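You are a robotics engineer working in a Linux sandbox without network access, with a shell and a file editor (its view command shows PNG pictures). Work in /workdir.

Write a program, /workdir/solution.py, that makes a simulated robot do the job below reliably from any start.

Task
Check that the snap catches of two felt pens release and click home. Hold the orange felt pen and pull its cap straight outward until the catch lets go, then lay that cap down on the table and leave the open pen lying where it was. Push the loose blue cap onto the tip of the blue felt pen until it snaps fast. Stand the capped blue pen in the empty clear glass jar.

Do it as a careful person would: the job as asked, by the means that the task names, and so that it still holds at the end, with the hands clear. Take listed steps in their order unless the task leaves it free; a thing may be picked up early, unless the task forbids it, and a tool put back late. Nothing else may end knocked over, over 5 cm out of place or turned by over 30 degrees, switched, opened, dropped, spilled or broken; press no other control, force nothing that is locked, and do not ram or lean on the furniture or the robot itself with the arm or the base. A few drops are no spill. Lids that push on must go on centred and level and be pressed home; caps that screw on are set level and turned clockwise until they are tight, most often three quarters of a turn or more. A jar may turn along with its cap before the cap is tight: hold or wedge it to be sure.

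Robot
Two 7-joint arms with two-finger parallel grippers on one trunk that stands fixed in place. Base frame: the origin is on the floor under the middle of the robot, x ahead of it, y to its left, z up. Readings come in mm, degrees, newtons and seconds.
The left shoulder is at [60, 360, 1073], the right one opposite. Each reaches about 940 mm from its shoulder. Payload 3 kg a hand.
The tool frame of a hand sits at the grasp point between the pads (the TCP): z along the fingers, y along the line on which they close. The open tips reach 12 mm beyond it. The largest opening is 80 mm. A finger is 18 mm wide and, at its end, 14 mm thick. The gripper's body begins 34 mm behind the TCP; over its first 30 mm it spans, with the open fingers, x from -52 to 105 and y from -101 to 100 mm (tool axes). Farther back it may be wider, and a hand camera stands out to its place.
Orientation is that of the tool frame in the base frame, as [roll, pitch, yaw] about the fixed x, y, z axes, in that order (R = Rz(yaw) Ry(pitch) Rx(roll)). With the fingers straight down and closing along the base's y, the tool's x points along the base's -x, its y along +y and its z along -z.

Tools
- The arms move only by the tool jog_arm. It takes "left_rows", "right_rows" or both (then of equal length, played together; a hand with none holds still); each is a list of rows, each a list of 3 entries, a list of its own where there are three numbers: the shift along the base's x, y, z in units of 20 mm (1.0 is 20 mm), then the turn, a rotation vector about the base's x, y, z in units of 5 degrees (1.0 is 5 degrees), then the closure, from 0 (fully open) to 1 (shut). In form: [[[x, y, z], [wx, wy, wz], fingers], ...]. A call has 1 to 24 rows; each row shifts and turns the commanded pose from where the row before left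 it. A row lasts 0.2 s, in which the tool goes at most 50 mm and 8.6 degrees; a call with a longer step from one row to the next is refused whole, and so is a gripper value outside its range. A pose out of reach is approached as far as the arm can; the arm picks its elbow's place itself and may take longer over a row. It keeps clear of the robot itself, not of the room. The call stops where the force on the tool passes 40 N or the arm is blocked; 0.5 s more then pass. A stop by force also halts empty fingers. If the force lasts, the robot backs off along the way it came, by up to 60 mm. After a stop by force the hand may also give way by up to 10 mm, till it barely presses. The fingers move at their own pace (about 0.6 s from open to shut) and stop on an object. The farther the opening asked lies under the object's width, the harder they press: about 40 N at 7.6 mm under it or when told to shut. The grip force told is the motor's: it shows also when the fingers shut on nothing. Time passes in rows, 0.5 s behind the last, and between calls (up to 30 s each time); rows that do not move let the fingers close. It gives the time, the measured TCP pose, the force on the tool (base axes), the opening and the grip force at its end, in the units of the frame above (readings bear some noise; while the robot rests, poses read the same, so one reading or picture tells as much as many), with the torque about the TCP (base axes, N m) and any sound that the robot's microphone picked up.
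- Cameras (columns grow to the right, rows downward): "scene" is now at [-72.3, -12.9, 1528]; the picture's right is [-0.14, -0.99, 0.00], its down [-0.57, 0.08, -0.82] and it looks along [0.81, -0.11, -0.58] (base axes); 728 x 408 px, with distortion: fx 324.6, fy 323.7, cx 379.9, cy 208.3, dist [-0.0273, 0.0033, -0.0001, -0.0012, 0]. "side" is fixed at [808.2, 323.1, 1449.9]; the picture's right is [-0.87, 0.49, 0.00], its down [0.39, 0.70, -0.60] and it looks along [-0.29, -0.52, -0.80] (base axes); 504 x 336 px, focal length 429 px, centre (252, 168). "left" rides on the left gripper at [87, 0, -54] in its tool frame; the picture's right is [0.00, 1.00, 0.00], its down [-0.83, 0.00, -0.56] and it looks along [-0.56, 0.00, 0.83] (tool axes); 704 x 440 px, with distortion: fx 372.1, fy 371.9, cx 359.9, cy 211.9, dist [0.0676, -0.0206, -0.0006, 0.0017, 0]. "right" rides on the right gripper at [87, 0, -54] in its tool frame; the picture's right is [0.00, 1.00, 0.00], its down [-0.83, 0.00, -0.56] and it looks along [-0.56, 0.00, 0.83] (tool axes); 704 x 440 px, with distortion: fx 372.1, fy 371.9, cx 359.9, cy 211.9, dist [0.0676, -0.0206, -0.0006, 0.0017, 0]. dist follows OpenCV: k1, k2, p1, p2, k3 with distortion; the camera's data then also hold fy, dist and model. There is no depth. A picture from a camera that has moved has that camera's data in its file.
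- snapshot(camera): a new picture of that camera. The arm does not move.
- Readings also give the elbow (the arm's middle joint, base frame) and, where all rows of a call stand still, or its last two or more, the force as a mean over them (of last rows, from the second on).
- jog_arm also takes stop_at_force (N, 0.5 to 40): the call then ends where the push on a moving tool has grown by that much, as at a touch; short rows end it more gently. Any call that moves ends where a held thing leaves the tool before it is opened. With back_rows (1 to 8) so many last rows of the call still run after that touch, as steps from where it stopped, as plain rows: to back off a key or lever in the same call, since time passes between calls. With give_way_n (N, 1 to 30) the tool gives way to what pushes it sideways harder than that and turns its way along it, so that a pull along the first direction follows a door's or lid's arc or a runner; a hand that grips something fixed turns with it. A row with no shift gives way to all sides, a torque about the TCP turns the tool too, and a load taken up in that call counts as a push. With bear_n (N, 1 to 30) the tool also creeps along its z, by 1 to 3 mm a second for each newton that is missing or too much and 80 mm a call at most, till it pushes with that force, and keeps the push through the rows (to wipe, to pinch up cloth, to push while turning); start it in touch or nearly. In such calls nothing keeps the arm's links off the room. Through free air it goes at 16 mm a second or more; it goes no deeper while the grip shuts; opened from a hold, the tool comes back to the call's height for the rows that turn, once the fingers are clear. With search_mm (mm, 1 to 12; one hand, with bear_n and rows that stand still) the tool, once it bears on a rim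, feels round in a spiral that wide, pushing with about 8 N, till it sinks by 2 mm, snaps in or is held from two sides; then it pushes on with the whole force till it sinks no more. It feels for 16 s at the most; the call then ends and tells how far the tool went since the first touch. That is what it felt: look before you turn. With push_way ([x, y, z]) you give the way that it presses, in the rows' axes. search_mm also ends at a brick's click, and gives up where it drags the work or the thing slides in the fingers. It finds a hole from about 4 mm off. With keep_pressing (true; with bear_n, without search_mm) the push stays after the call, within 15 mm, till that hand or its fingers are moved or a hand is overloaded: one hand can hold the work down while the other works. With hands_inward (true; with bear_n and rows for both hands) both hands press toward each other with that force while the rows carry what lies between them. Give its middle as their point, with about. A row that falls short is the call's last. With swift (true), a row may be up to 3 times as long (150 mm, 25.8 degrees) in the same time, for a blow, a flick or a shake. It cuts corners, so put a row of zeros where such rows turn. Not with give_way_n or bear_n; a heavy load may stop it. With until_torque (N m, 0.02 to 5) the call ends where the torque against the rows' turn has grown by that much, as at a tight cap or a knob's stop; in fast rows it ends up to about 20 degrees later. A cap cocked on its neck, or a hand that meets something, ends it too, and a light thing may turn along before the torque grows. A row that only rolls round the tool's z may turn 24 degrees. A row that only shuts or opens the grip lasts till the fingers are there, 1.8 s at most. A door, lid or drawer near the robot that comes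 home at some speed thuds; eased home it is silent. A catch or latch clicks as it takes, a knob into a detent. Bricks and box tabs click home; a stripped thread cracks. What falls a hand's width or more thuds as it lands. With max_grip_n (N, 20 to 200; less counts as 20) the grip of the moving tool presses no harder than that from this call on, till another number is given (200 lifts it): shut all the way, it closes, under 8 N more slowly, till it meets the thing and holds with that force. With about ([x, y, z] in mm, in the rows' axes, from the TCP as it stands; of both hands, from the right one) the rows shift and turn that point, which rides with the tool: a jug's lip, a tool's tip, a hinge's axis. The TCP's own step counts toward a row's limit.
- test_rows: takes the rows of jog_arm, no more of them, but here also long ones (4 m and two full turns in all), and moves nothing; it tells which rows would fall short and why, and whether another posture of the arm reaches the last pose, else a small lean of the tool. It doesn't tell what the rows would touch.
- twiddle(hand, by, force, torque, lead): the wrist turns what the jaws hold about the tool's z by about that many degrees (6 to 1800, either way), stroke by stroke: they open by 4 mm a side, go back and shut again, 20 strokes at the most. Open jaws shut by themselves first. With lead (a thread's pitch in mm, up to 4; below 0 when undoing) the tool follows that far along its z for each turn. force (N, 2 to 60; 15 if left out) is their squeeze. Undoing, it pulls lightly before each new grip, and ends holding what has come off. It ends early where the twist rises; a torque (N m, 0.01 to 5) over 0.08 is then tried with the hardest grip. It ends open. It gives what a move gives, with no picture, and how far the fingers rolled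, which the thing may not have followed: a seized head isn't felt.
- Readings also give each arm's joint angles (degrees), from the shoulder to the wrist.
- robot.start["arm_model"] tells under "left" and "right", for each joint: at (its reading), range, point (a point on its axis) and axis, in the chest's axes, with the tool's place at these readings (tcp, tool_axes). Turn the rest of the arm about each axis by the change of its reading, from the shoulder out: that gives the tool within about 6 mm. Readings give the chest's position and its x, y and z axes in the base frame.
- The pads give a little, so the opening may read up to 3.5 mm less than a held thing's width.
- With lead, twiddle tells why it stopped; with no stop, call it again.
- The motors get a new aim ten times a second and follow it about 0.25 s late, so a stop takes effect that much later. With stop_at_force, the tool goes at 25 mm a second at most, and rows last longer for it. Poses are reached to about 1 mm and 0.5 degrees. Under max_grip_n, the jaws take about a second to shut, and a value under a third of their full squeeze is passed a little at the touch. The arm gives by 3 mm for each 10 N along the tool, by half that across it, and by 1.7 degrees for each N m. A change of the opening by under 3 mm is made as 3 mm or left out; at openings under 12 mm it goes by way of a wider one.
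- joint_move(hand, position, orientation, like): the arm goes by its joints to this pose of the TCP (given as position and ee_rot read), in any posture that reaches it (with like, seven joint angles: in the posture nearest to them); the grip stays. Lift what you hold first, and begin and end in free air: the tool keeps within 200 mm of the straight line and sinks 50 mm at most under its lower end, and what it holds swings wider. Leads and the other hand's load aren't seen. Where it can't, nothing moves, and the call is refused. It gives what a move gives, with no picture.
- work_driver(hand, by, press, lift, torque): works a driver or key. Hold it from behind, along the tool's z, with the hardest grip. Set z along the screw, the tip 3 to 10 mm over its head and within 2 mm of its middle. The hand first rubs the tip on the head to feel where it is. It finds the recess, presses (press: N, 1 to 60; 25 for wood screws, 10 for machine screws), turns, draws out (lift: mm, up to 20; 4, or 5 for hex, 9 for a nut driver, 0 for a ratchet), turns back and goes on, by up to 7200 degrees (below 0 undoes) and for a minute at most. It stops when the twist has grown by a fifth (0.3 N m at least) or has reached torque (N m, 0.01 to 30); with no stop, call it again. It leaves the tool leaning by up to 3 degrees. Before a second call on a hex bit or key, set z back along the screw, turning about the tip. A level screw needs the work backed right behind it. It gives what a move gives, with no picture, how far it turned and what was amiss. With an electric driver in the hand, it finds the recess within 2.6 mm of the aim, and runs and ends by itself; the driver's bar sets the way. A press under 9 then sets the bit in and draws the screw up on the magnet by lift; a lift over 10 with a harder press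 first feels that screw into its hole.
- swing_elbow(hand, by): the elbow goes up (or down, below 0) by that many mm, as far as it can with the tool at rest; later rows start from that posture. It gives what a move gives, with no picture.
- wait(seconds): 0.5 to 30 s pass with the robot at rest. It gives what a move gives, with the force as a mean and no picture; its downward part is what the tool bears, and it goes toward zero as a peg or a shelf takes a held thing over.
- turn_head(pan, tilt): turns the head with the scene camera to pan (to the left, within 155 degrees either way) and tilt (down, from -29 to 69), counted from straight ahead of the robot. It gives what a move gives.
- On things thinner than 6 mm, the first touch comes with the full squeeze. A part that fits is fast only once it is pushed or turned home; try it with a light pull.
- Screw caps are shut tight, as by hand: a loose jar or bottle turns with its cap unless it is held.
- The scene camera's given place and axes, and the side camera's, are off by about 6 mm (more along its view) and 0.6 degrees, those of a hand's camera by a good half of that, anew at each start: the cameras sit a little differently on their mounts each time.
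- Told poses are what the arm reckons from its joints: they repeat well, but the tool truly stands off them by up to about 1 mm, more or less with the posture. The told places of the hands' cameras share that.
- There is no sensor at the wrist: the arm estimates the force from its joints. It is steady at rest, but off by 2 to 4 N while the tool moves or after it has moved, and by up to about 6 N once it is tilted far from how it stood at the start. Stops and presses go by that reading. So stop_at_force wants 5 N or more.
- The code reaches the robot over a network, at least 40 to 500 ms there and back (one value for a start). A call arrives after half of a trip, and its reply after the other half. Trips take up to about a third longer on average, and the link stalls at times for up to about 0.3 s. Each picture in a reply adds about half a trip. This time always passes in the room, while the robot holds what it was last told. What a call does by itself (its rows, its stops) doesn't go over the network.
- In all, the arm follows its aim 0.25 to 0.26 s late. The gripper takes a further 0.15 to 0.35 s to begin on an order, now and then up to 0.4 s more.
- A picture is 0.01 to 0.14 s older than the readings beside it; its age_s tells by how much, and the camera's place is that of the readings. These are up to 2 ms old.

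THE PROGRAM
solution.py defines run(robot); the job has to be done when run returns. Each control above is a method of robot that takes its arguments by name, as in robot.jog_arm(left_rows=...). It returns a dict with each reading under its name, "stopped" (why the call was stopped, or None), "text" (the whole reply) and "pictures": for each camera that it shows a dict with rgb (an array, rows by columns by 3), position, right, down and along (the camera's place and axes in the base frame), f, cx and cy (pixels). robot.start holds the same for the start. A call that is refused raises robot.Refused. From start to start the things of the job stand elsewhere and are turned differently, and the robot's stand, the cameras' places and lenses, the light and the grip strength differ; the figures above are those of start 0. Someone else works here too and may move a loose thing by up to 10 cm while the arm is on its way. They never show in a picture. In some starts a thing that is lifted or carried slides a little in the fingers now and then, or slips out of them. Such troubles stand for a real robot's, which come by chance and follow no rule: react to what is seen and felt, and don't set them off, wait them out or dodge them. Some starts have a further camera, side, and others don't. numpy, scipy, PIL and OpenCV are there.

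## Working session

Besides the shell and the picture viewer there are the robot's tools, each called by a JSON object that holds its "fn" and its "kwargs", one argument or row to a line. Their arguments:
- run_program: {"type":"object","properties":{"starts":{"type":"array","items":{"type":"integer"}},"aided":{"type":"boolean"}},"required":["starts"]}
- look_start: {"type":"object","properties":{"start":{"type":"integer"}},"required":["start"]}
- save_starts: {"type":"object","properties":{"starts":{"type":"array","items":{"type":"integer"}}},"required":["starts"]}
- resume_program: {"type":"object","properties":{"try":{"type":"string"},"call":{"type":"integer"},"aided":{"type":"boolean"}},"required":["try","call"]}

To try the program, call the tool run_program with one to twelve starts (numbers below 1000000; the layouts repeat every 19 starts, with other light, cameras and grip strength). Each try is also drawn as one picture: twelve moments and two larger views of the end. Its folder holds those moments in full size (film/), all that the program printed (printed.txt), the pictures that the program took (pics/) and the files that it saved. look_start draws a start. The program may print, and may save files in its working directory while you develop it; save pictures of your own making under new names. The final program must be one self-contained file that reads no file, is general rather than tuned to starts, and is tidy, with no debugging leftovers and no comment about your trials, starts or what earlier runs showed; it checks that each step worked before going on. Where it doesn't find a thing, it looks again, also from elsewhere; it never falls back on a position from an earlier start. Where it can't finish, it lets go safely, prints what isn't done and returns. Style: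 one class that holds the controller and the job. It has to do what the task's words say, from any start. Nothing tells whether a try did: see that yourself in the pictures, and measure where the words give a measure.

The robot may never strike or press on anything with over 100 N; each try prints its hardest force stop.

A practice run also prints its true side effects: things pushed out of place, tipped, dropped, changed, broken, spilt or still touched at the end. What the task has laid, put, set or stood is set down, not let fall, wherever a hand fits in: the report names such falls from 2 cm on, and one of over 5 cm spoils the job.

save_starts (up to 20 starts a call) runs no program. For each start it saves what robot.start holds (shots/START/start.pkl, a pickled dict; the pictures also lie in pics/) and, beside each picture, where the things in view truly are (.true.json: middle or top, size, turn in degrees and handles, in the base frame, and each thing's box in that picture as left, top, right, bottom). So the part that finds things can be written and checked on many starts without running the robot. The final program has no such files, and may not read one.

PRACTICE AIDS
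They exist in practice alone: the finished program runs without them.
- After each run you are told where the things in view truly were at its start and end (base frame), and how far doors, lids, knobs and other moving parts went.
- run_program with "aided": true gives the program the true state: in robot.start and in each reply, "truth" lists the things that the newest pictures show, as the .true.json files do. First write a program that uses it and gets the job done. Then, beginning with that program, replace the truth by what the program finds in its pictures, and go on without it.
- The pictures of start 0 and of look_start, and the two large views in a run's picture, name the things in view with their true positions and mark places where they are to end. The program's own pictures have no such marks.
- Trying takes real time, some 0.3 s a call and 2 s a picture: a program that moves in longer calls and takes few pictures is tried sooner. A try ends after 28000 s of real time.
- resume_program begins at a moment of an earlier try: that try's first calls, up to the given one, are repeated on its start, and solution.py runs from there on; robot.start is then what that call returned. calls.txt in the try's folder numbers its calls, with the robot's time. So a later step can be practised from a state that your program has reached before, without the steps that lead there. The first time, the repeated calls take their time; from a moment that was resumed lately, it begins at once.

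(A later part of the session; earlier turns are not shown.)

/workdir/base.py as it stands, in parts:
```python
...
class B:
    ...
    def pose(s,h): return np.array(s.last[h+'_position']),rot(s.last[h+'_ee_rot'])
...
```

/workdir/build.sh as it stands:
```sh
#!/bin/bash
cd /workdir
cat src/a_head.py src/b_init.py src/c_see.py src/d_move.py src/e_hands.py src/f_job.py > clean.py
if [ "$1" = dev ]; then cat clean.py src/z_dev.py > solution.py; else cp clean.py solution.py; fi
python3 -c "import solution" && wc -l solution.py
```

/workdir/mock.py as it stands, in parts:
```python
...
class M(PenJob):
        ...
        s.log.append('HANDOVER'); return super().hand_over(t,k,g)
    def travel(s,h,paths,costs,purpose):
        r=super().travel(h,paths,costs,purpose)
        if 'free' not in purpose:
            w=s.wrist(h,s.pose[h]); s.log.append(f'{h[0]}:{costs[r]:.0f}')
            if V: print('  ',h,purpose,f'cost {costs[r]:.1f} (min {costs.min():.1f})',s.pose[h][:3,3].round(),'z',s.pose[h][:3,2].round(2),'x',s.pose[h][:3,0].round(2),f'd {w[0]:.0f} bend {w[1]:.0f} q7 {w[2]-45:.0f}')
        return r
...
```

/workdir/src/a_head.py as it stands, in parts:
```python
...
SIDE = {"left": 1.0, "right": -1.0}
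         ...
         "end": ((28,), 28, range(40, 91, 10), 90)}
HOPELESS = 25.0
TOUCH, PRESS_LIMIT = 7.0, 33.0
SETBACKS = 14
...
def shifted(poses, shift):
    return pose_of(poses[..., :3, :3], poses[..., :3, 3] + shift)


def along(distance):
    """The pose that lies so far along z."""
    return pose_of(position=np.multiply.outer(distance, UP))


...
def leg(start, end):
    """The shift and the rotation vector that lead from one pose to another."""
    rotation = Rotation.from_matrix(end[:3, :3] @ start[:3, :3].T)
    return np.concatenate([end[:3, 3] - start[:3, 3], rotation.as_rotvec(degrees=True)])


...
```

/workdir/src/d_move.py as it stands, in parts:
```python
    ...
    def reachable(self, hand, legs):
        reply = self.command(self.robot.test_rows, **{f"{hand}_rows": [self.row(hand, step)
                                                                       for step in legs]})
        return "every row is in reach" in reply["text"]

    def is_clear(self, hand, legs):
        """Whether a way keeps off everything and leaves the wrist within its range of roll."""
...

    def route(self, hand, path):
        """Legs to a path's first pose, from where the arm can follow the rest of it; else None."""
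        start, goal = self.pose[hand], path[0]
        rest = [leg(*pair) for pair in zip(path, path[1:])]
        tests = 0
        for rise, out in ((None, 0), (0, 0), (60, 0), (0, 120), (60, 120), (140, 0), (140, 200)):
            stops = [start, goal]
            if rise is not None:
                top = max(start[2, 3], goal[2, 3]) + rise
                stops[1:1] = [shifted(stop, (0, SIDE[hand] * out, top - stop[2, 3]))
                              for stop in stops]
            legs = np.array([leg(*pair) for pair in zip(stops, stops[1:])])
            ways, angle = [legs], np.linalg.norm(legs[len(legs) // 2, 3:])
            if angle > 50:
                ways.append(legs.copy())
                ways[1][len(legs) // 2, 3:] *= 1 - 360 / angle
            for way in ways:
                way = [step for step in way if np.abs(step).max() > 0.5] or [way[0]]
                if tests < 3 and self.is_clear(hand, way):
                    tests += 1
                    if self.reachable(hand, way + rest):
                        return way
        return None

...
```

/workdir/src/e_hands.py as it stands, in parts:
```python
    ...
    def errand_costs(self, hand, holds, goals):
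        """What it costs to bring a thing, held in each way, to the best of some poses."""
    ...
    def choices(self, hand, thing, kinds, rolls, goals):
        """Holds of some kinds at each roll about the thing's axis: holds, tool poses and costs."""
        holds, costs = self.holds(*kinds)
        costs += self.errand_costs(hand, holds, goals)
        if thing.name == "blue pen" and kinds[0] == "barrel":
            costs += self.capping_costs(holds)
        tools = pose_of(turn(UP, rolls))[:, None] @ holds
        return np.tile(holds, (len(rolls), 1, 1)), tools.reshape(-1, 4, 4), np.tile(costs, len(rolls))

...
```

```bash
cd /workdir; python3 - <<'E'
s=open('src/d_move.py').read()
a=s.index('    def route('); b=s.index('    def travel(')
s=s[:a]+'''    def ways(self, hand, goal):
        """Lists of legs to a pose: the straight one, then ever wider ones, turning either way round."""
        start = self.pose[hand]
        for back, rise, out in DETOURS:
            ends = [start @ along(-back), goal @ along(-back)]
            top = max(end[2, 3] for end in ends) + (rise or 0)
            high = [shifted(end, (0, SIDE[hand] * out, 0 if rise is None else top - end[2, 3]))
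                    for end in ends]
            stops = [start, ends[0], *high, ends[1], goal]
            legs = np.array([leg(*pair) for pair in zip(stops, stops[1:])])
            needed = (np.abs(legs).max(axis=1) > 0.5) | (np.arange(5) == 2)
            yield list(legs[needed])
            angle = np.linalg.norm(legs[2, 3:])
            if angle > 50:
                legs[2, 3:] *= 1 - 360 / angle
                yield list(legs[needed])

    def route(self, hand, path):
        """Legs to a path's first pose, from where the arm can follow the rest of it; else None."""
        rest = [leg(*pair) for pair in zip(path, path[1:])]
        clear = (legs for legs in self.ways(hand, path[0]) if self.is_clear(hand, legs))
        return next((legs for legs in itertools.islice(clear, 3) if self.reachable(hand, legs + rest)), None)

'''+s[b:]
open('src/d_move.py','w').write(s)
s=open('src/a_head.py').read()
s=s.replace('''HOPELESS = 25.0
''','''HOPELESS = 30.0
# Ways round things: back along the fingers, up over the higher end, out to the hand's own side.
DETOURS = ((0, None, 0), (0, 0, 0), (60, None, 0), (0, 60, 0), (60, 60, 0), (0, 0, 120), (60, 60, 120),
           (0, 140, 0), (120, 140, 0), (120, 140, 200))
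''')
open('src/a_head.py','w').write(s)
s=open('src/e_hands.py').read()
s=s.replace('''        costs += self.errand_costs(hand, holds, goals)
''','''        costs += np.minimum(self.errand_costs(hand, holds, goals), 12 if thing.name == "orange pen" else np.inf)
''')
open('src/e_hands.py','w').write(s)
E
./build.sh dev;  python3 mock.py 2 10 v | uniq | grep -v 'is done'
```

```text
1295 solution.py
   left to the orange pen cost 2.5 (min 2.5) [350. 146. 834.] z [-0.17 -0.   -0.98] x [-0.98 -0.    0.17] d 304 bend 80 q7 32
   left to the orange pen cost 2.4 (min 2.4) [341. 146. 779.] z [-0.17  0.   -0.98] x [-0.98  0.    0.17] d 305 bend 71 q7 32
   left to meet the other cost 4.3 (min 4.3) [267. -84. 864.] z [ 0.71 -0.32 -0.63] x [ 0.34  0.94 -0.09] d 321 bend 42 q7 9
   right to the orange pen cost 2.4 (min 2.4) [350. -46. 882.] z [-0.76  0.27 -0.59] x [-0.46 -0.87  0.2 ] d 444 bend 111 q7 -29
   right to set the orange cap down cost 2.9 (min 2.9) [316.  26. 779.] z [ 0.  0. -1.] x [-0. -1. -0.] d 385 bend 64 q7 -34
   left to set the orange pen down cost 1.5 (min 1.5) [333. 146. 780.] z [-0.17 -0.   -0.98] x [-0.98 -0.    0.17] d 298 bend 71 q7 32
   right to the blue pen cost 2.6 (min 2.6) [ 350. -150.  834.] z [-0.17 -0.   -0.98] x [-0.98  0.    0.17] d 302 bend 80 q7 31
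   right to the blue pen cost 2.5 (min 2.5) [ 341. -150.  779.] z [-0.17 -0.   -0.98] x [-0.98 -0.    0.17] d 303 bend 71 q7 31
   left to the blue cap cost 3.2 (min 3.2) [300. -45. 844.] z [-0.   -0.34 -0.94] x [ 0.    0.94 -0.34] d 332 bend 51 q7 -42
   left to the blue cap cost 2.7 (min 2.7) [300. -64. 792.] z [ 0.   -0.34 -0.94] x [-0.    0.94 -0.34] d 360 bend 44 q7 -42
   right to meet the other cost 2.5 (min 2.5) [271.  34. 834.] z [ 0.61  0.08 -0.79] x [ 0.79 -0.07  0.6 ] d 314 bend 53 q7 -80
   left to the blue pen cost 1.2 (min 1.2) [400.  28. 892.] z [-0.72 -0.14 -0.68] x [-0.63  0.55  0.54] d 500 bend 112 q7 1
   left to set the blue pen down cost 0.2 (min 0.2) [469.  64. 959.] z [-0.32 -0.12 -0.94] x [ 0.88  0.32 -0.34] d 472 bend 101 q7 -130
2 l:3 l:2 l:4 r:2 r:3 l:2 r:3 r:2 l:3 l:3 r:2 l:1 l:0 sim 130s calls 63 cpu 3s
   left to the orange pen cost 10.3 (min 10.3) [607. 197. 834.] z [-0. -0. -1.] x [-1. -0.  0.] d 484 bend 72 q7 17
   left to the orange pen cost 10.3 (min 10.3) [607. 197. 779.] z [-0.  0. -1.] x [-1.  0.  0.] d 491 bend 67 q7 17
   left to meet the other cost 16.1 (min 16.1) [597.  71. 861.] z [-0.1  -0.8  -0.59] x [-0.99  0.12  0.01] d 492 bend 72 q7 -15
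   right to the orange pen cost 14.3 (min 14.3) [671.   8. 894.] z [ 0.08  0.78 -0.62] x [-0.99  0.12  0.01] d 551 bend 56 q7 1
   left to set the orange cap down cost 1.7 (min 1.7) [660. 261. 779.] z [-0.  0. -1.] x [-0.87  0.5   0.  ] d 527 bend 67 q7 -21
   right to set the orange pen down cost 3.7 (min 3.7) [604.   8. 779.] z [ 0. -0. -1.] x [1. 0. 0.] d 576 bend 68 q7 -146
   left to the orange pen cost 15.0 (min 15.0) [604.   8. 834.] z [ 0.  0. -1.] x [1. 0. 0.] d 560 bend 73 q7 -147
   left to the orange pen cost 14.0 (min 14.0) [604.   8. 779.] z [ 0. -0. -1.] x [1. 0. 0.] d 566 bend 68 q7 -147
Setback: the left hand found no way to set the orange pen down.
   left to set the orange pen down cost 3.7 (min 3.7) [604.   8. 779.] z [ 0. -0. -1.] x [ 1. -0.  0.] d 566 bend 68 q7 -147
   right to the orange pen cost 15.0 (min 15.0) [604.   8. 834.] z [ 0.  0. -1.] x [-1.  0. -0.] d 570 bend 73 q7 34
   right to the orange pen cost 15.0 (min 15.0) [604.   8. 779.] z [ 0. -0. -1.] x [-1. -0. -0.] d 576 bend 68 q7 34
Setback: the right hand found no way to set the orange pen down.
   right to set the orange pen down cost 3.5 (min 3.5) [695. -11. 779.] z [ 0.  0. -1.] x [-0.5  -0.87 -0.  ] d 643 bend 69 q7 -31
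   left to the orange pen cost 14.7 (min 14.7) [702.   1. 834.] z [ 0.  0. -1.] x [0.5  0.87 0.  ] d 648 bend 73 q7 -91
   left to the orange pen cost 14.0 (min 14.0) [702.   1. 779.] z [-0.  0. -1.] x [0.5  0.87 0.  ] d 653 bend 69 q7 -91
Setback: the left hand found no way to set the orange pen down.
   left to set the orange pen down cost 3.6 (min 3.6) [702.   1. 779.] z [-0.  0. -1.] x [0.5  0.87 0.  ] d 653 bend 69 q7 -91
   right to the orange pen cost 15.3 (min 15.3) [698.  -5. 834.] z [ 0.  0. -1.] x [-0.5  -0.87 -0.  ] d 644 bend 73 q7 -31
   right to the orange pen cost 14.8 (min 14.8) [698.  -5. 779.] z [ 0.  0. -1.] x [-0.5  -0.87 -0.  ] d 649 bend 69 q7 -31
Setback: the right hand found no way to set the orange pen down.
   right to set the orange pen down cost 3.6 (min 3.6) [698.  -5. 779.] z [ 0.  0. -1.] x [-0.5  -0.87 -0.  ] d 649 bend 69 q7 -31
   left to the orange pen cost 14.7 (min 14.7) [702.   1. 834.] z [ 0.  0. -1.] x [0.5  0.87 0.  ] d 648 bend 73 q7 -91
   left to the orange pen cost 14.0 (min 14.0) [702.   1. 779.] z [-0.  0. -1.] x [0.5  0.87 0.  ] d 653 bend 69 q7 -91
Setback: the left hand found no way to set the orange pen down.
   left to set the orange pen down cost 3.6 (min 3.6) [702.   1. 779.] z [ 0.  0. -1.] x [0.5  0.87 0.  ] d 653 bend 69 q7 -91
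   right to the orange pen cost 15.3 (min 15.3) [698.  -5. 834.] z [-0.  0. -1.] x [-0.5  -0.87 -0.  ] d 644 bend 73 q7 -31
   right to the orange pen cost 14.8 (min 14.8) [698.  -5. 779.] z [ 0.  0. -1.] x [-0.5  -0.87 -0.  ] d 649 bend 69 q7 -31
Setback: the right hand found no way to set the orange pen down.
   right to set the orange pen down cost 3.6 (min 3.6) [698.  -5. 779.] z [-0.  0. -1.] x [-0.5  -0.87 -0.  ] d 649 bend 69 q7 -31
   left to the orange pen cost 14.7 (min 14.7) [702.   1. 834.] z [ 0.  0. -1.] x [0.5  0.87 0.  ] d 648 bend 73 q7 -91
   left to the orange pen cost 14.0 (min 14.0) [702.   1. 779.] z [ 0.  0. -1.] x [0.5  0.87 0.  ] d 653 bend 69 q7 -91
Setback: the left hand found no way to set the orange pen down.
   left to set the orange pen down cost 3.6 (min 3.6) [702.   1. 779.] z [ 0.  0. -1.] x [0.5  0.87 0.  ] d 653 bend 69 q7 -91
   right to the orange pen cost 15.3 (min 15.3) [698.  -5. 834.] z [-0.  0. -1.] x [-0.5  -0.87 -0.  ] d 644 bend 73 q7 -31
   right to the orange pen cost 14.8 (min 14.8) [698.  -5. 779.] z [ 0.  0. -1.] x [-0.5  -0.87 -0.  ] d 649 bend 69 q7 -31
Setback: the right hand found no way to set the orange pen down.
   right to set the orange pen down cost 3.6 (min 3.6) [698.  -5. 779.] z [-0.  0. -1.] x [-0.5  -0.87 -0.  ] d 649 bend 69 q7 -31
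   left to the orange pen cost 14.7 (min 14.7) [702.   1. 834.] z [ 0.  0. -1.] x [0.5  0.87 0.  ] d 648 bend 73 q7 -91
   left to the orange pen cost 14.0 (min 14.0) [702.   1. 779.] z [-0.  0. -1.] x [0.5  0.87 0.  ] d 653 bend 69 q7 -91
Setback: the left hand found no way to set the orange pen down.
   left to set the orange pen down cost 3.6 (min 3.6) [702.   1. 779.] z [-0.  0. -1.] x [0.5  0.87 0.  ] d 653 bend 69 q7 -91
   right to the orange pen cost 15.3 (min 15.3) [698.  -5. 834.] z [ 0.  0. -1.] x [-0.5  -0.87 -0.  ] d 644 bend 73 q7 -31
   right to the orange pen cost 14.8 (min 14.8) [698.  -5. 779.] z [ 0.  0. -1.] x [-0.5  -0.87 -0.  ] d 649 bend 69 q7 -31
Setback: the right hand found no way to set the orange pen down.
   right to set the orange pen down cost 3.6 (min 3.6) [698.  -5. 779.] z [ 0.  0. -1.] x [-0.5  -0.87 -0.  ] d 649 bend 69 q7 -31
   left to the orange pen cost 14.7 (min 14.7) [702.   1. 834.] z [ 0.  0. -1.] x [0.5  0.87 0.  ] d 648 bend 73 q7 -91
   left to the orange pen cost 14.0 (min 14.0) [702.   1. 779.] z [-0.  0. -1.] x [0.5  0.87 0.  ] d 653 bend 69 q7 -91
Setback: the left hand found no way to set the orange pen down.
   left to set the orange pen down cost 3.6 (min 3.6) [702.   1. 779.] z [ 0.  0. -1.] x [0.5  0.87 0.  ] d 653 bend 69 q7 -91
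   right to the orange pen cost 15.3 (min 15.3) [698.  -5. 834.] z [ 0.  0. -1.] x [-0.5  -0.87 -0.  ] d 644 bend 73 q7 -31
   right to the orange pen cost 14.8 (min 14.8) [698.  -5. 779.] z [ 0.  0. -1.] x [-0.5  -0.87 -0.  ] d 649 bend 69 q7 -31
Setback: the right hand found no way to set the orange pen down.
   right to set the orange pen down cost 3.6 (min 3.6) [698.  -5. 779.] z [ 0.  0. -1.] x [-0.5  -0.87 -0.  ] d 649 bend 69 q7 -31
   left to the orange pen cost 14.7 (min 14.7) [702.   1. 834.] z [ 0.  0. -1.] x [0.5  0.87 0.  ] d 648 bend 73 q7 -91
   left to the orange pen cost 14.0 (min 14.0) [702.   1. 779.] z [ 0.  0. -1.] x [0.5  0.87 0.  ] d 653 bend 69 q7 -91
Setback: the left hand found no way to set the orange pen down.
   left to set the orange pen down cost 3.6 (min 3.6) [702.   1. 779.] z [ 0.  0. -1.] x [0.5  0.87 0.  ] d 653 bend 69 q7 -91
   right to the orange pen cost 15.3 (min 15.3) [698.  -5. 834.] z [-0.  0. -1.] x [-0.5  -0.87 -0.  ] d 644 bend 73 q7 -31
   right to the orange pen cost 14.8 (min 14.8) [698.  -5. 779.] z [ 0.  0. -1.] x [-0.5  -0.87 -0.  ] d 649 bend 69 q7 -31
Setback: the right hand found no way to set the orange pen down.
Not done: laying the orange pen back; snapping the blue cap on; standing the blue pen in the jar.
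10 l:10 l:10 l:16 r:14 l:2 PASS r:4 l:15 l:14 PASS l:4 r:15 r:15 PASS r:3 l:15 l:14 PASS l:4 r:15 r:15 PASS r:4 l:15 l:14 PASS l:4 r:15 r:15 PASS r:4 l:15 l:14 PASS l:4 r:15 r:15 PASS r:4 l:15 l:14 PASS l:4 r:15 r:15 PASS r:4 l:15 l:14 PASS l:4 r:15 r:15 PASS r:4 l:15 l:14 PASS l:4 r:15 r:15 sim 516s calls 257 cpu 32s
```

{"fn": "run_program", "kwargs": {
  "starts": [9,0],
  "aided": true
}}

```text
start 9: the program ran to its end; ended at 579 s after 476 calls; force stops 0; side effects: felt pen/cap is still touched; picture: runs/008_start9/film.png
truly, at the start (base frame, mm): felt pen middle [666.0, 146.0, 727.0], turned -90.0 degrees; felt pen middle [666.0, -150.0, 727.0], turned -90.0 degrees; water jar top [788.0, 45.0, 724.0], turned 91.0 degrees; felt pen lid middle [615.0, 144.0, 728.0], turned -90.0 degrees; felt pen lid middle [650.0, -80.0, 739.0], turned -90.0 degrees; water jar middle [788.0, 45.0, 762.0], turned 91.0 degrees
truly, at the end (base frame, mm): felt pen middle [667.0, 149.0, 727.0], turned -87.0 degrees; felt pen middle [783.0, 50.0, 817.0], turned -70.0 degrees; water jar top [788.0, 45.0, 724.0], turned 91.0 degrees; felt pen lid middle [782.0, 51.0, 868.0], turned -30.0 degrees; water jar middle [788.0, 45.0, 762.0], turned 91.0 degrees; felt pen lid middle [663.0, 30.0, 728.0], turned -61.0 degrees; craft stick frame middle [920.0, 0.0, 722.0], turned -90.0 degrees; blank plywood gift tag middle [880.0, 168.0, 721.0], turned -90.0 degrees; glue gun middle [1025.0, -7.0, 796.0], turned -90.0 degrees; glue gun trigger middle [1025.0, -26.0, 812.0], slid to -0.0 (shut 0.0, open 8.0); ink pad middle [972.0, 168.0, 726.0], turned -90.0 degrees; wooden disc middle [896.0, -152.0, 722.0], turned -90.0 degrees; glue gun on-off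 key middle [1025.0, -29.0, 753.0], slid to -0.0 (shut 0.0, open 4.0); spin art machine on-off key middle [863.0, -371.0, 755.0], slid to -0.0 (shut 0.0, open 4.0); rubber stamp middle [1040.0, 136.0, 752.0], turned -90.0 degrees; rubber stamp middle [1040.0, 196.0, 752.0], turned -90.0 degrees
truly, parts that move: spin art machine on-off key slides from 0 (shut) to 4 (open) mm: -0 at the start, -0 to -0 on the way, -0 at the end; glue gun on-off key slides from 0 (shut) to 4 (open) mm: -0 at the start, -0 to -0 on the way, -0 at the end; spin art machine paint arm turns from 0 (shut) to 90 (open) degrees: 0 at the start, 0 to 0 on the way, 0 at the end; glue gun trigger slides from 0 (shut) to 8 (open) mm: -0 at the start, -0 to -0 on the way, -0 at the end; spin art machine turntable turns from 0 (shut) to 360 (open) degrees: 0 at the start, 0 to 0 on the way, 0 at the end
 cost 0.2 (min 0.2) [788.  47. 961.] z [ 0.33 -0.12 -0.94] x [-0.88  0.32 -0.35] d 641 bend 60 q7 4 q [  9  43  19  80 -21  40  15]
[ 541.1 #451 cpu   44]    confirm jar at [783.2  49.  765. ] ax [-0. -0.  1.] err [-4.8  4.   2.5] table 720.5
[ 541.1 #452 cpu   45]    inspect left blue pen sup 0.93 change [-1.8 -0.   2.8  0.1  0.9 -0. ] at [791.1  45.8 896.5] ax [ 0.02 -0.01  1.  ] err [ 1.1  0.8 -3.5] (felt pen tilt 1 own 1.3)
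[ 544.9 #454 cpu   45] >> lower left
Setback: the blue pen did not come to rest at the right height.
[ 553.2 #457 cpu   45] >> free_hands
[ 553.2 #457 cpu   45]    let go right [ 640.3 -243.1  900.4] [0.2, 0.1, 1.0] 
[ 554.7 #458 cpu   45] >> survey
[ 557.6 #460 cpu   45]    travel left to a free place cost 0.0 (min 0.0) [552. 126. 987.] z [-0.  0. -1.] x [-1.  0.  0.] d 473 bend 91 q7 25 q [  3   6  23 125  -3  50  28]
[ 560.4 #463 cpu   45]    travel right to a free place cost 0.0 (min 0.0) [ 548. -136.  973.] z [-0.   -0.01 -1.  ] x [-1.    0.01  0.  ] d 462 bend 89 q7 25 q [ 17   5   7 127  -1  47  26]
[ 560.4 #464 cpu   45]    detect orange pen 0.84 at [668.5 148.7 727.4] ax [-1.   -0.05  0.  ] err [ 1.5 -0.3  0.4] (felt pen tilt 90 own 90.0)
[ 560.4 #464 cpu   45]    detect orange cap 1.0 at [665.2  29.8 728.4] ax [ 0.88  0.48 -0.  ] err [ 2.2 -0.2  0.4] (felt pen lid tilt 90 own 90.0)
[ 560.4 #464 cpu   46]    detect jar 0.95 at [788.5  44.7 763.4] ax [-0. -0.  1.] err [ 0.5 -0.3  0.9]
[ 560.4 #464 cpu   46] >> stand_in_jar
[ 560.4 #465 cpu   46]    inspect left blue pen sup 0.93 change [ 1.7  0.  -2.6 -0.  -0.8  0. ] at [532.7 126.2 928.8] ax [ 0.36 -0.01  0.93] err [-0.3  2.2 -0.2] (felt pen tilt 20 own 20.8)
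[ 564.9 #467 cpu   46]    travel right to a free place cost 0.0 (min 0.0) [ 640. -244.  901.] z [ 0.01  0.   -1.  ] x [-1.   -0.01 -0.01] d 504 bend 79 q7 11 q [  9  20   2 118  -1  41  12]
[ 567.2 #469 cpu   46]    travel left to set the blue pen down cost 0.2 (min 0.2) [788.  47. 959.] z [ 0.31 -0.18 -0.93] x [-0.81  0.47 -0.36] d 639 bend 60 q7 -8 q [  5  43  24  81 -20  38   3]
[ 567.2 #470 cpu   46]    confirm jar at [783.7  49.1 764. ] ax [-0. -0.  1.] err [-4.3  4.1  1.5] table 720.5
[ 567.2 #471 cpu   46]    inspect left blue pen sup 0.95 change [-2.  -0.   2.9  0.1  1.  -0. ] at [791.2  44.5 895.5] ax [ 0.02 -0.    1.  ] err [ 1.2 -0.5 -4.5] (felt pen tilt 2 own 1.0)
[ 571.1 #473 cpu   46] >> lower left
Setback: the blue pen did not come to rest at the right height.
Not done: standing the blue pen in the jar.

start 0: the program ran to its end; ended at 413 s after 331 calls; force stops 0; side effects: felt pen/cap is still touched; picture: runs/008_start0/film.png
truly, at the start (base frame, mm): felt pen middle [666.0, 96.0, 727.0], turned -90.0 degrees; felt pen middle [666.0, -200.0, 727.0], turned -90.0 degrees; water jar top [740.0, -109.0, 724.0], turned -16.0 degrees; felt pen lid middle [615.0, 94.0, 728.0], turned -90.0 degrees; felt pen lid middle [650.0, -130.0, 739.0], turned -90.0 degrees; water jar middle [740.0, -109.0, 762.0], turned -16.0 degrees; blank plywood gift tag middle [880.0, 118.0, 721.0], turned -90.0 degrees
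truly, at the end (base frame, mm): felt pen middle [664.0, 99.0, 727.0], turned -87.0 degrees; felt pen middle [738.0, -108.0, 897.0], turned -92.0 degrees; water jar top [740.0, -109.0, 724.0], turned -16.0 degrees; felt pen lid middle [738.0, -107.0, 948.0], turned -108.0 degrees; water jar middle [740.0, -109.0, 762.0], turned -16.0 degrees; spin art machine on-off key middle [863.0, -421.0, 755.0], slid to -0.0 (shut 0.0, open 4.0); felt pen lid middle [671.0, 15.0, 728.0], turned 1.0 degrees; wooden disc middle [896.0, -202.0, 722.0], turned -90.0 degrees; craft stick frame middle [920.0, -50.0, 722.0], turned -90.0 degrees; glue gun trigger middle [1025.0, -76.0, 812.0], slid to -0.0 (shut 0.0, open 8.0); glue gun middle [1025.0, -57.0, 796.0], turned -90.0 degrees; glue gun on-off key middle [1025.0, -79.0, 753.0], slid to -0.0 (shut 0.0, open 4.0); blank plywood gift tag middle [880.0, 118.0, 721.0], turned -90.0 degrees; rechargeable cell middle [985.0, -289.0, 768.0], turned -90.0 degrees; wooden disc middle [996.0, -202.0, 722.0], turned -90.0 degrees; spin art machine middle [967.0, -406.0, 769.0], turned -90.0 degrees
truly, parts that move: spin art machine on-off key slides from 0 (shut) to 4 (open) mm: -0 at the start, -0 to -0 on the way, -0 at the end; glue gun on-off key slides from 0 (shut) to 4 (open) mm: -0 at the start, -0 to -0 on the way, -0 at the end; spin art machine turntable turns from 0 (shut) to 360 (open) degrees: 0 at the start, 0 to 0 on the way, 0 at the end; glue gun trigger slides from 0 (shut) to 8 (open) mm: -0 at the start, -0 to -0 on the way, -0 at the end; spin art machine paint arm turns from 0 (shut) to 90 (open) degrees: 0 at the start, 0 to 0 on the way, 0 at the end
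lt 30 own 30.7)
[ 388.2 #309 cpu   34]    travel right to a free place cost 0.0 (min 0.0) [ 645. -396.  899.] z [-0.  0. -1.] x [-1. -0.  0.] d 499 bend 80 q7 -4 q [-10  20   7 119  -4  41  -1]
[ 391.1 #311 cpu   34]    travel left to set the blue pen down cost 0.9 (min 0.9) [ 737. -107.  958.] z [ 0.26 -0.43 -0.86] x [-0.43  0.75 -0.51] d 650 bend 52 q7 -36 q [ -5  64  59  74 -52  40  -6]
Setback: the jar is not where it was.
[ 391.1 #312 cpu   34] >> free_hands
[ 391.1 #312 cpu   34]    let go right [ 644.8 -396.4  899.1] [-0.7, 0.5, -0.8] 
[ 393.3 #313 cpu   34] >> survey
[ 396.2 #315 cpu   34]    travel left to a free place cost 0.0 (min 0.0) [554. 124. 991.] z [ 0. -0. -1.] x [-1. -0. -0.] d 476 bend 91 q7 25 q [-47  20  76 124 -24  54  42]
[ 399.5 #318 cpu   34]    travel right to a free place cost 0.0 (min 0.0) [ 565. -126.  969.] z [-0. -0. -1.] x [-1.  0.  0.] d 480 bend 88 q7 25 q [  7   9  18 124  -4  48  28]
[ 399.5 #319 cpu   34]    detect orange pen 0.52 at [664.2 101.7 727.1] ax [-1.   -0.05 -0.  ] err [0.2 2.7 0.1] (felt pen tilt 90 own 90.0)
[ 399.5 #319 cpu   34]    detect orange cap 1.0 at [669.3  16.3 728. ] ax [-0.01  1.   -0.  ] err [-1.7  1.3  0. ] (felt pen lid tilt 90 own 90.0)
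[ 399.5 #319 cpu   35]    detect jar 1.0 at [ 735.7 -104.7  764.1] ax [-0.  0.  1.] err [-4.3  4.3  1.6]
[ 402.8 #321 cpu   35]    travel left to a free place cost 0.0 (min 0.0) [ 664.  158. 1022.] z [ 0. -0. -1.] x [-1.  0. -0.] d 570 bend 91 q7 18 q [-34  32  62 101 -31  66  38]
[ 405.1 #324 cpu   35]    travel right to a free place cost 0.0 (min 0.0) [ 670. -155. 1019.] z [-0. -0. -1.] x [-1. -0.  0.] d 578 bend 91 q7 18 q [  5  20  15 100  -6  61  22]
[ 405.1 #325 cpu   36]    detect orange pen 0.76 at [664.2 101.7 727.1] ax [-1.   -0.05 -0.  ] err [0.2 2.7 0.1] (felt pen tilt 90 own 90.0)
[ 405.1 #325 cpu   36] >> stand_in_jar
[ 405.1 #326 cpu   36]    inspect left blue pen sup 0.97 change [ 0. -0.  0. -0.  0.  0.] at [633.1 158.5 969. ] ax [0.51 0.   0.86] err [0.1 0.5 1. ] (felt pen tilt 30 own 30.5)
[ 409.6 #328 cpu   36]    travel right to a free place cost 0.0 (min 0.0) [ 646. -397.  898.] z [-0.  0. -1.] x [-1. -0.  0.] d 500 bend 79 q7 -4 q [-10  20   7 119  -4  41  -2]
[ 412.5 #330 cpu   36]    travel left to set the blue pen down cost 0.9 (min 0.9) [ 738. -107.  958.] z [ 0.26 -0.44 -0.86] x [-0.43  0.74 -0.51] d 650 bend 52 q7 -36 q [ -6  65  60  74 -54  41  -5]
Setback: the jar is not where it was.
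Not done: standing the blue pen in the jar.
```

```bash
cd /workdir; ls; ls runs; wc -l src/*; cat src/a_head.py src/b_init.py
```

```text
base.py
build.sh
c1.py
clean.py
d1.py
d2.py
d3.py
exp.py
f1.py
f2.py
f3.py
lk.py
m.png
m1.png
m2.png
m3.png
mock.py
mont.py
o1.txt
o2.txt
ov.py
pics
runs
shots
show.py
solution.py
src
start0
t1.py
t2.py
t3.py
tab.py
v0.py
v1.py
002_start0
003_start9
004_start9
007_start9
008_start0
008_start9
  177 src/a_head.py
   67 src/b_init.py
  300 src/c_see.py
  191 src/d_move.py
  326 src/e_hands.py
  176 src/f_job.py
   58 src/z_dev.py
 1295 total
"""Uncap the orange felt pen, cap the blue one and stand it in the glass jar.

Lengths are in mm, angles in degrees, forces in N. A pose is a 4 x 4 matrix. The frame of a
pen or cap lies where the cap's mouth meets the barrel, with z toward the tip and the cap's
closed end. The jar's frame lies on the table under its middle. A step that fails raises
RuntimeError; the job then frees the hands, looks again and goes on from what it finds.
"""
import itertools
from types import SimpleNamespace

import cv2
import numpy as np
from scipy.ndimage import map_coordinates, minimum_filter
from scipy.spatial.transform import Rotation

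UP = np.array([0.0, 0.0, 1.0])
FINGERS_DOWN = np.diag([-1.0, 1.0, -1.0])
HANDS = ("left", "right")
OTHER = {"left": "right", "right": "left"}
SIDE = {"left": 1.0, "right": -1.0}

# The arm: the wrist's offsets from the TCP and its greatest usable distance from the shoulder.
WRIST_BACK, WRIST_OFFSET, WRIST_REACH = 207.0, 88.0, 705.0
# The pose of a hand's camera in the tool frame.
MOUNT = np.array([[0.0, -0.8271, -0.5621, 86.6],
                  [1.0, 0.0, 0.0, 0.0],
                  [0.0, -0.5621, 0.8271, -53.0],
                  [0.0, 0.0, 0.0, 1.0]])

# The hand as boxes (low corner, high corner) in the tool frame; a finger's y counts from its pad.
CAMERA_BOX = ((72, -17, -86), (106, 17, -48))
BODY_BOXES = (((-19, -102, -64), (19, 102, -34)), ((-27, -102, -100), (27, 102, -64)),
              ((-53, -17, -80), (-19, 17, -41)), ((19, -6, -100), (72, 6, -70)),
              ((-62, -62, -250), (62, 62, -102)))
FINGER_BOXES = (((-10.5, 8, -34), (10.5, 27, -6)), ((-8.5, 0, -6), (8.5, 14.5, 12)))
# Light-to-dark edges of a finger: from, to, the way to the dark side, number of samples.
FINGER_EDGES = (((8.8, 9.35, -4.5), (8.8, 9.35, 6), (0, -1, 0), 6),
                ((7, 8.55, -6), (-8, 8.55, -6), (0, -1, 0), 6),
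                ((8.8, 14.25, -4.5), (8.8, 14.25, 6), (0, 1, 0), 3),
                ((8.8, 11.5, 9.05), (8.8, 12.8, 9.05), (0, 0, 1), 2),
                ((8.8, 7, -6.1), (8.8, 1, -6.1), (0, 0, 1), 4))
READY_OPENING = 38.0

# Stretches of each shape along its axis: from, to, radius at both ends, whether it is coloured.
BARREL = ((-95.5, -88, 5.7, 7, False), (-88, -74, 7, 7, False), (-74, -62.5, 7, 7, True),
          (-62.5, 0, 7, 7, False))
TIP = ((0, 9, 5.9, 5.9, True), (9, 21.5, 5.9, 2.6, True), (21.5, 32, 2.6, 1, True))
CAP = ((0, 39, 7.9, 7.9, True),)
SHAPES = {"open": BARREL + TIP, "capped": BARREL + CAP, "cap": CAP}
# Places on the axis at which a shape's colours are compared with their surroundings.
PROBES = {"open": (-88, -80, -68, -56, -42, -26, -7, 5, 12),
          "capped": (-88, -80, -68, -56, -42, -26, -7, 7, 19, 31),
          "cap": (6, 15, 24, 33)}
PEN_END, TIP_END, CAP_LENGTH = -95.5, 32.0, 39.0
JAR_OUTER, JAR_INNER, JAR_HEIGHT, JAR_FLOOR = 36.0, 32.0, 85.0, 4.0

# Ways to hold a thing: places on its axis, the best of them, leans and the best lean.
# Lean 0 takes it from the side, lean 90 end-on from the cap's closed end.
HOLDS = {"barrel": (range(-82, -11, 7), -44, range(-30, 31, 10), 0),
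         "side": ((15, 19, 23, 27), 21, range(-20, 31, 10), 0),
         "end": ((28,), 28, range(40, 91, 10), 90)}
HOPELESS = 30.0
# Ways round things: back along the fingers, up over the higher end, out to the hand's own side.
DETOURS = ((0, None, 0), (0, 0, 0), (60, None, 0), (0, 60, 0), (60, 60, 0), (0, 0, 120), (60, 60, 120),
           (0, 140, 0), (120, 140, 0), (120, 140, 200))
TOUCH, PRESS_LIMIT = 7.0, 33.0
SETBACKS = 14

# Where the hands look from: ahead of the middle of the work, to their side, up, and tipped back.
VANTAGES = ((-110, 130, 260, 0), (0, 170, 300, 0), (-150, 260, 300, 20), (-40, 300, 340, 10),
            (-260, 130, 300, 20))
TONES = {"blue": 0, "orange": 1, "white": 2}
TABLE_HEIGHTS = (600.0, 880.0)
GRID = 4  # pixels between the rays of a picture's coarse grid


def unit(vectors):
    return vectors / np.maximum(np.linalg.norm(vectors, axis=-1, keepdims=True), 1e-9)


def across(vectors, axes):
    """The part of each vector that is square to its unit axis."""
    return vectors - np.sum(vectors * axes, axis=-1, keepdims=True) * axes


def turn(axis, degrees):
    """Rotation matrices about one axis, shaped like the angles."""
    vectors = np.multiply.outer(np.asarray(degrees, float), np.asarray(axis, float))
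    matrices = Rotation.from_rotvec(vectors.reshape(-1, 3), degrees=True).as_matrix()
    return matrices.reshape(vectors.shape + (3,))


def swing(start, end):
    """The smallest rotation that takes one unit vector to another."""
    normal = np.cross(start, end)
    return turn(unit(normal), np.degrees(np.arctan2(np.linalg.norm(normal), start @ end)))


def pose_of(rotation=np.eye(3), position=(0.0, 0.0, 0.0)):
    poses = np.zeros(np.broadcast_shapes(np.shape(rotation)[:-2], np.shape(position)[:-1]) + (4, 4))
    poses[..., :3, :3], poses[..., :3, 3], poses[..., 3, 3] = rotation, position, 1.0
    return poses


def shifted(poses, shift):
    return pose_of(poses[..., :3, :3], poses[..., :3, 3] + shift)


def along(distance):
    """The pose that lies so far along z."""
    return pose_of(position=np.multiply.outer(distance, UP))


def carry(poses, points):
    """Points of a frame, as seen from the frame that the poses are given in."""
    return np.atleast_2d(points) @ np.swapaxes(poses[..., :3, :3], -1, -2) + poses[..., None, :3, 3]


def lying(position, heading):
    """The pose of a thing whose axis lies level, with x down."""
    return pose_of(turn(UP, heading) @ turn((0, 1, 0), 90), position)


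def combinations(*values):
    return np.array(list(itertools.product(*values)), float).T


def outward(limit, step):
    """Evenly spaced values around zero, the smallest first."""
    return sorted(range(-limit, limit + 1, step), key=abs)


def leg(start, end):
    """The shift and the rotation vector that lead from one pose to another."""
    rotation = Rotation.from_matrix(end[:3, :3] @ start[:3, :3].T)
    return np.concatenate([end[:3, 3] - start[:3, 3], rotation.as_rotvec(degrees=True)])


def follow(pose, legs):
    """Closely spaced poses along legs."""
    poses = [pose]
    for shift, twist in np.reshape(legs, (-1, 2, 3)):
        count = int(max(np.linalg.norm(shift) / 12, np.linalg.norm(twist) / 5)) + 1
        shares = np.linspace(0, 1, count + 1)[1:]
        poses.extend(pose_of(turn(twist, shares) @ poses[-1][:3, :3],
                             poses[-1][:3, 3] + np.outer(shares, shift)))
    return np.array(poses)


def sphere_gap(poses, boxes, spheres):
    """The least gap between boxes that ride on each pose and fixed spheres."""
    local, gaps = carry(np.linalg.inv(poses), spheres[:, :3]), np.inf
    for low, high in boxes:
        outside = np.maximum(np.maximum(low - local, local - high), 0)
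        distances = np.linalg.norm(outside, axis=-1) - spheres[:, 3]
        gaps = np.minimum(gaps, distances.min(axis=-1, initial=np.inf))
    return gaps


def box_gap(poses, boxes, fixed):
    """A lower bound of the gap between boxes that ride on each pose and fixed boxes."""
    own = np.swapaxes(poses[..., :3, :3], -1, -2)
    crossed = unit(np.cross(np.eye(3)[:, None], own[..., None, :, :])).reshape(own.shape[:-2] + (9, 3))
    axes = np.swapaxes(np.concatenate([np.broadcast_to(np.eye(3), own.shape), own, crossed], -2), -1, -2)
    centres = carry(poses, boxes.mean(axis=1)) @ axes
    extents = (boxes[:, 1] - boxes[:, 0]) / 2 @ np.abs(own @ axes)
    gaps = np.inf
    for low, high in fixed:
        apart = np.abs(centres - ((high + low) / 2 @ axes)[..., None, :]) - extents
        apart -= ((high - low) / 2 @ np.abs(axes))[..., None, :]
        gaps = np.minimum(gaps, apart.max(axis=-1).min(axis=-1))
    return gaps


class PenJob:
    """Controller for the two arms and the job that they do."""


    def __init__(self, robot):
        self.robot = robot
        self.pose, self.reading, self.sounds = {}, None, ""
        self.note(robot.start)
        chest = pose_of(np.transpose(robot.start["chest axes"]), robot.start["chest position"])
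        self.shoulder = {hand: carry(chest, robot.start["arm_model"][hand]["point"][1])[0]
                         for hand in HANDS}
        self.closure = {hand: max(0.0, 1 - self.opening(hand) / 80) for hand in HANDS}
        self.mount = dict.fromkeys(HANDS, MOUNT)
        self.load = dict.fromkeys(HANDS)
        self.random = np.random.default_rng(0)
        self.table = min(self.pose[hand][2, 3] for hand in HANDS) - 150
        self.middle = self.home = None
        self.views = []
        self.things = {
            name: SimpleNamespace(name=name, colour=colour, shape=shape, pose=None, hold=None,
                                  found=False, placed=False)
            for name, colour, shape in (("orange pen", "orange", "capped"), ("blue pen", "blue", "open"),
                                        ("orange cap", "orange", "cap"), ("blue cap", "blue", "cap"),
                                        ("jar", "white", "jar"))}

    # ------------------------------------------------------------------ what is known

    def note(self, reading):
        self.reading = reading
        self.sounds += str(reading.get("heard") or "")
        for hand in HANDS:
            rotation = Rotation.from_euler("xyz", reading[f"{hand}_ee_rot"], degrees=True)
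            self.pose[hand] = pose_of(rotation.as_matrix(), reading[f"{hand}_position"])

    def opening(self, hand):
        return self.reading[f"{hand}_opening"]

    def holder(self, thing):
        return next((hand for hand in HANDS if self.load[hand] is thing), None)

    def held_pose(self, hand):
        return self.pose[hand] @ np.linalg.inv(self.load[hand].hold)

    def resting(self):
        """The things that are neither in a hand nor part of a capped pen."""
        return [thing for thing in self.things.values() if not self.holder(thing)
                and (thing.shape != "cap" or self.things[f"{thing.colour} pen"].shape == "open")]

    @staticmethod
    def boxes(opening):
        """The hand's boxes: the camera first, the two fingertips last."""
        fingers = [np.sort((np.array(box) + (0, opening / 2, 0)) * (1, side, 1), axis=0)
                   for box in FINGER_BOXES for side in (1, -1)]
        return np.array([CAMERA_BOX, *BODY_BOXES, *fingers], float)

    def spheres(self, thing, pose):
        """A thing as spheres: x, y, z and radius."""
        if thing.shape == "jar":
            ring = turn(UP, np.arange(0, 360, 10))[..., 0] * (JAR_OUTER - 2)
            points = np.vstack([ring + height * UP for height in (8, 33, 58, JAR_HEIGHT - 2)])
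            return np.column_stack([carry(pose, points), np.full(len(points), 2.5)])
        stretches = SHAPES[thing.shape]
        places = np.arange(stretches[0][0] + 5, stretches[-1][1] - 2, 6.0)
        return np.column_stack([carry(pose, np.outer(places, UP)), self.radius(thing.shape, places)[0]])

    def cargo(self, hand):
        """The spheres of what a hand holds, in its tool frame."""
        thing = self.load[hand]
        return self.spheres(thing, np.linalg.inv(thing.hold)) if thing else np.empty((0, 4))
```

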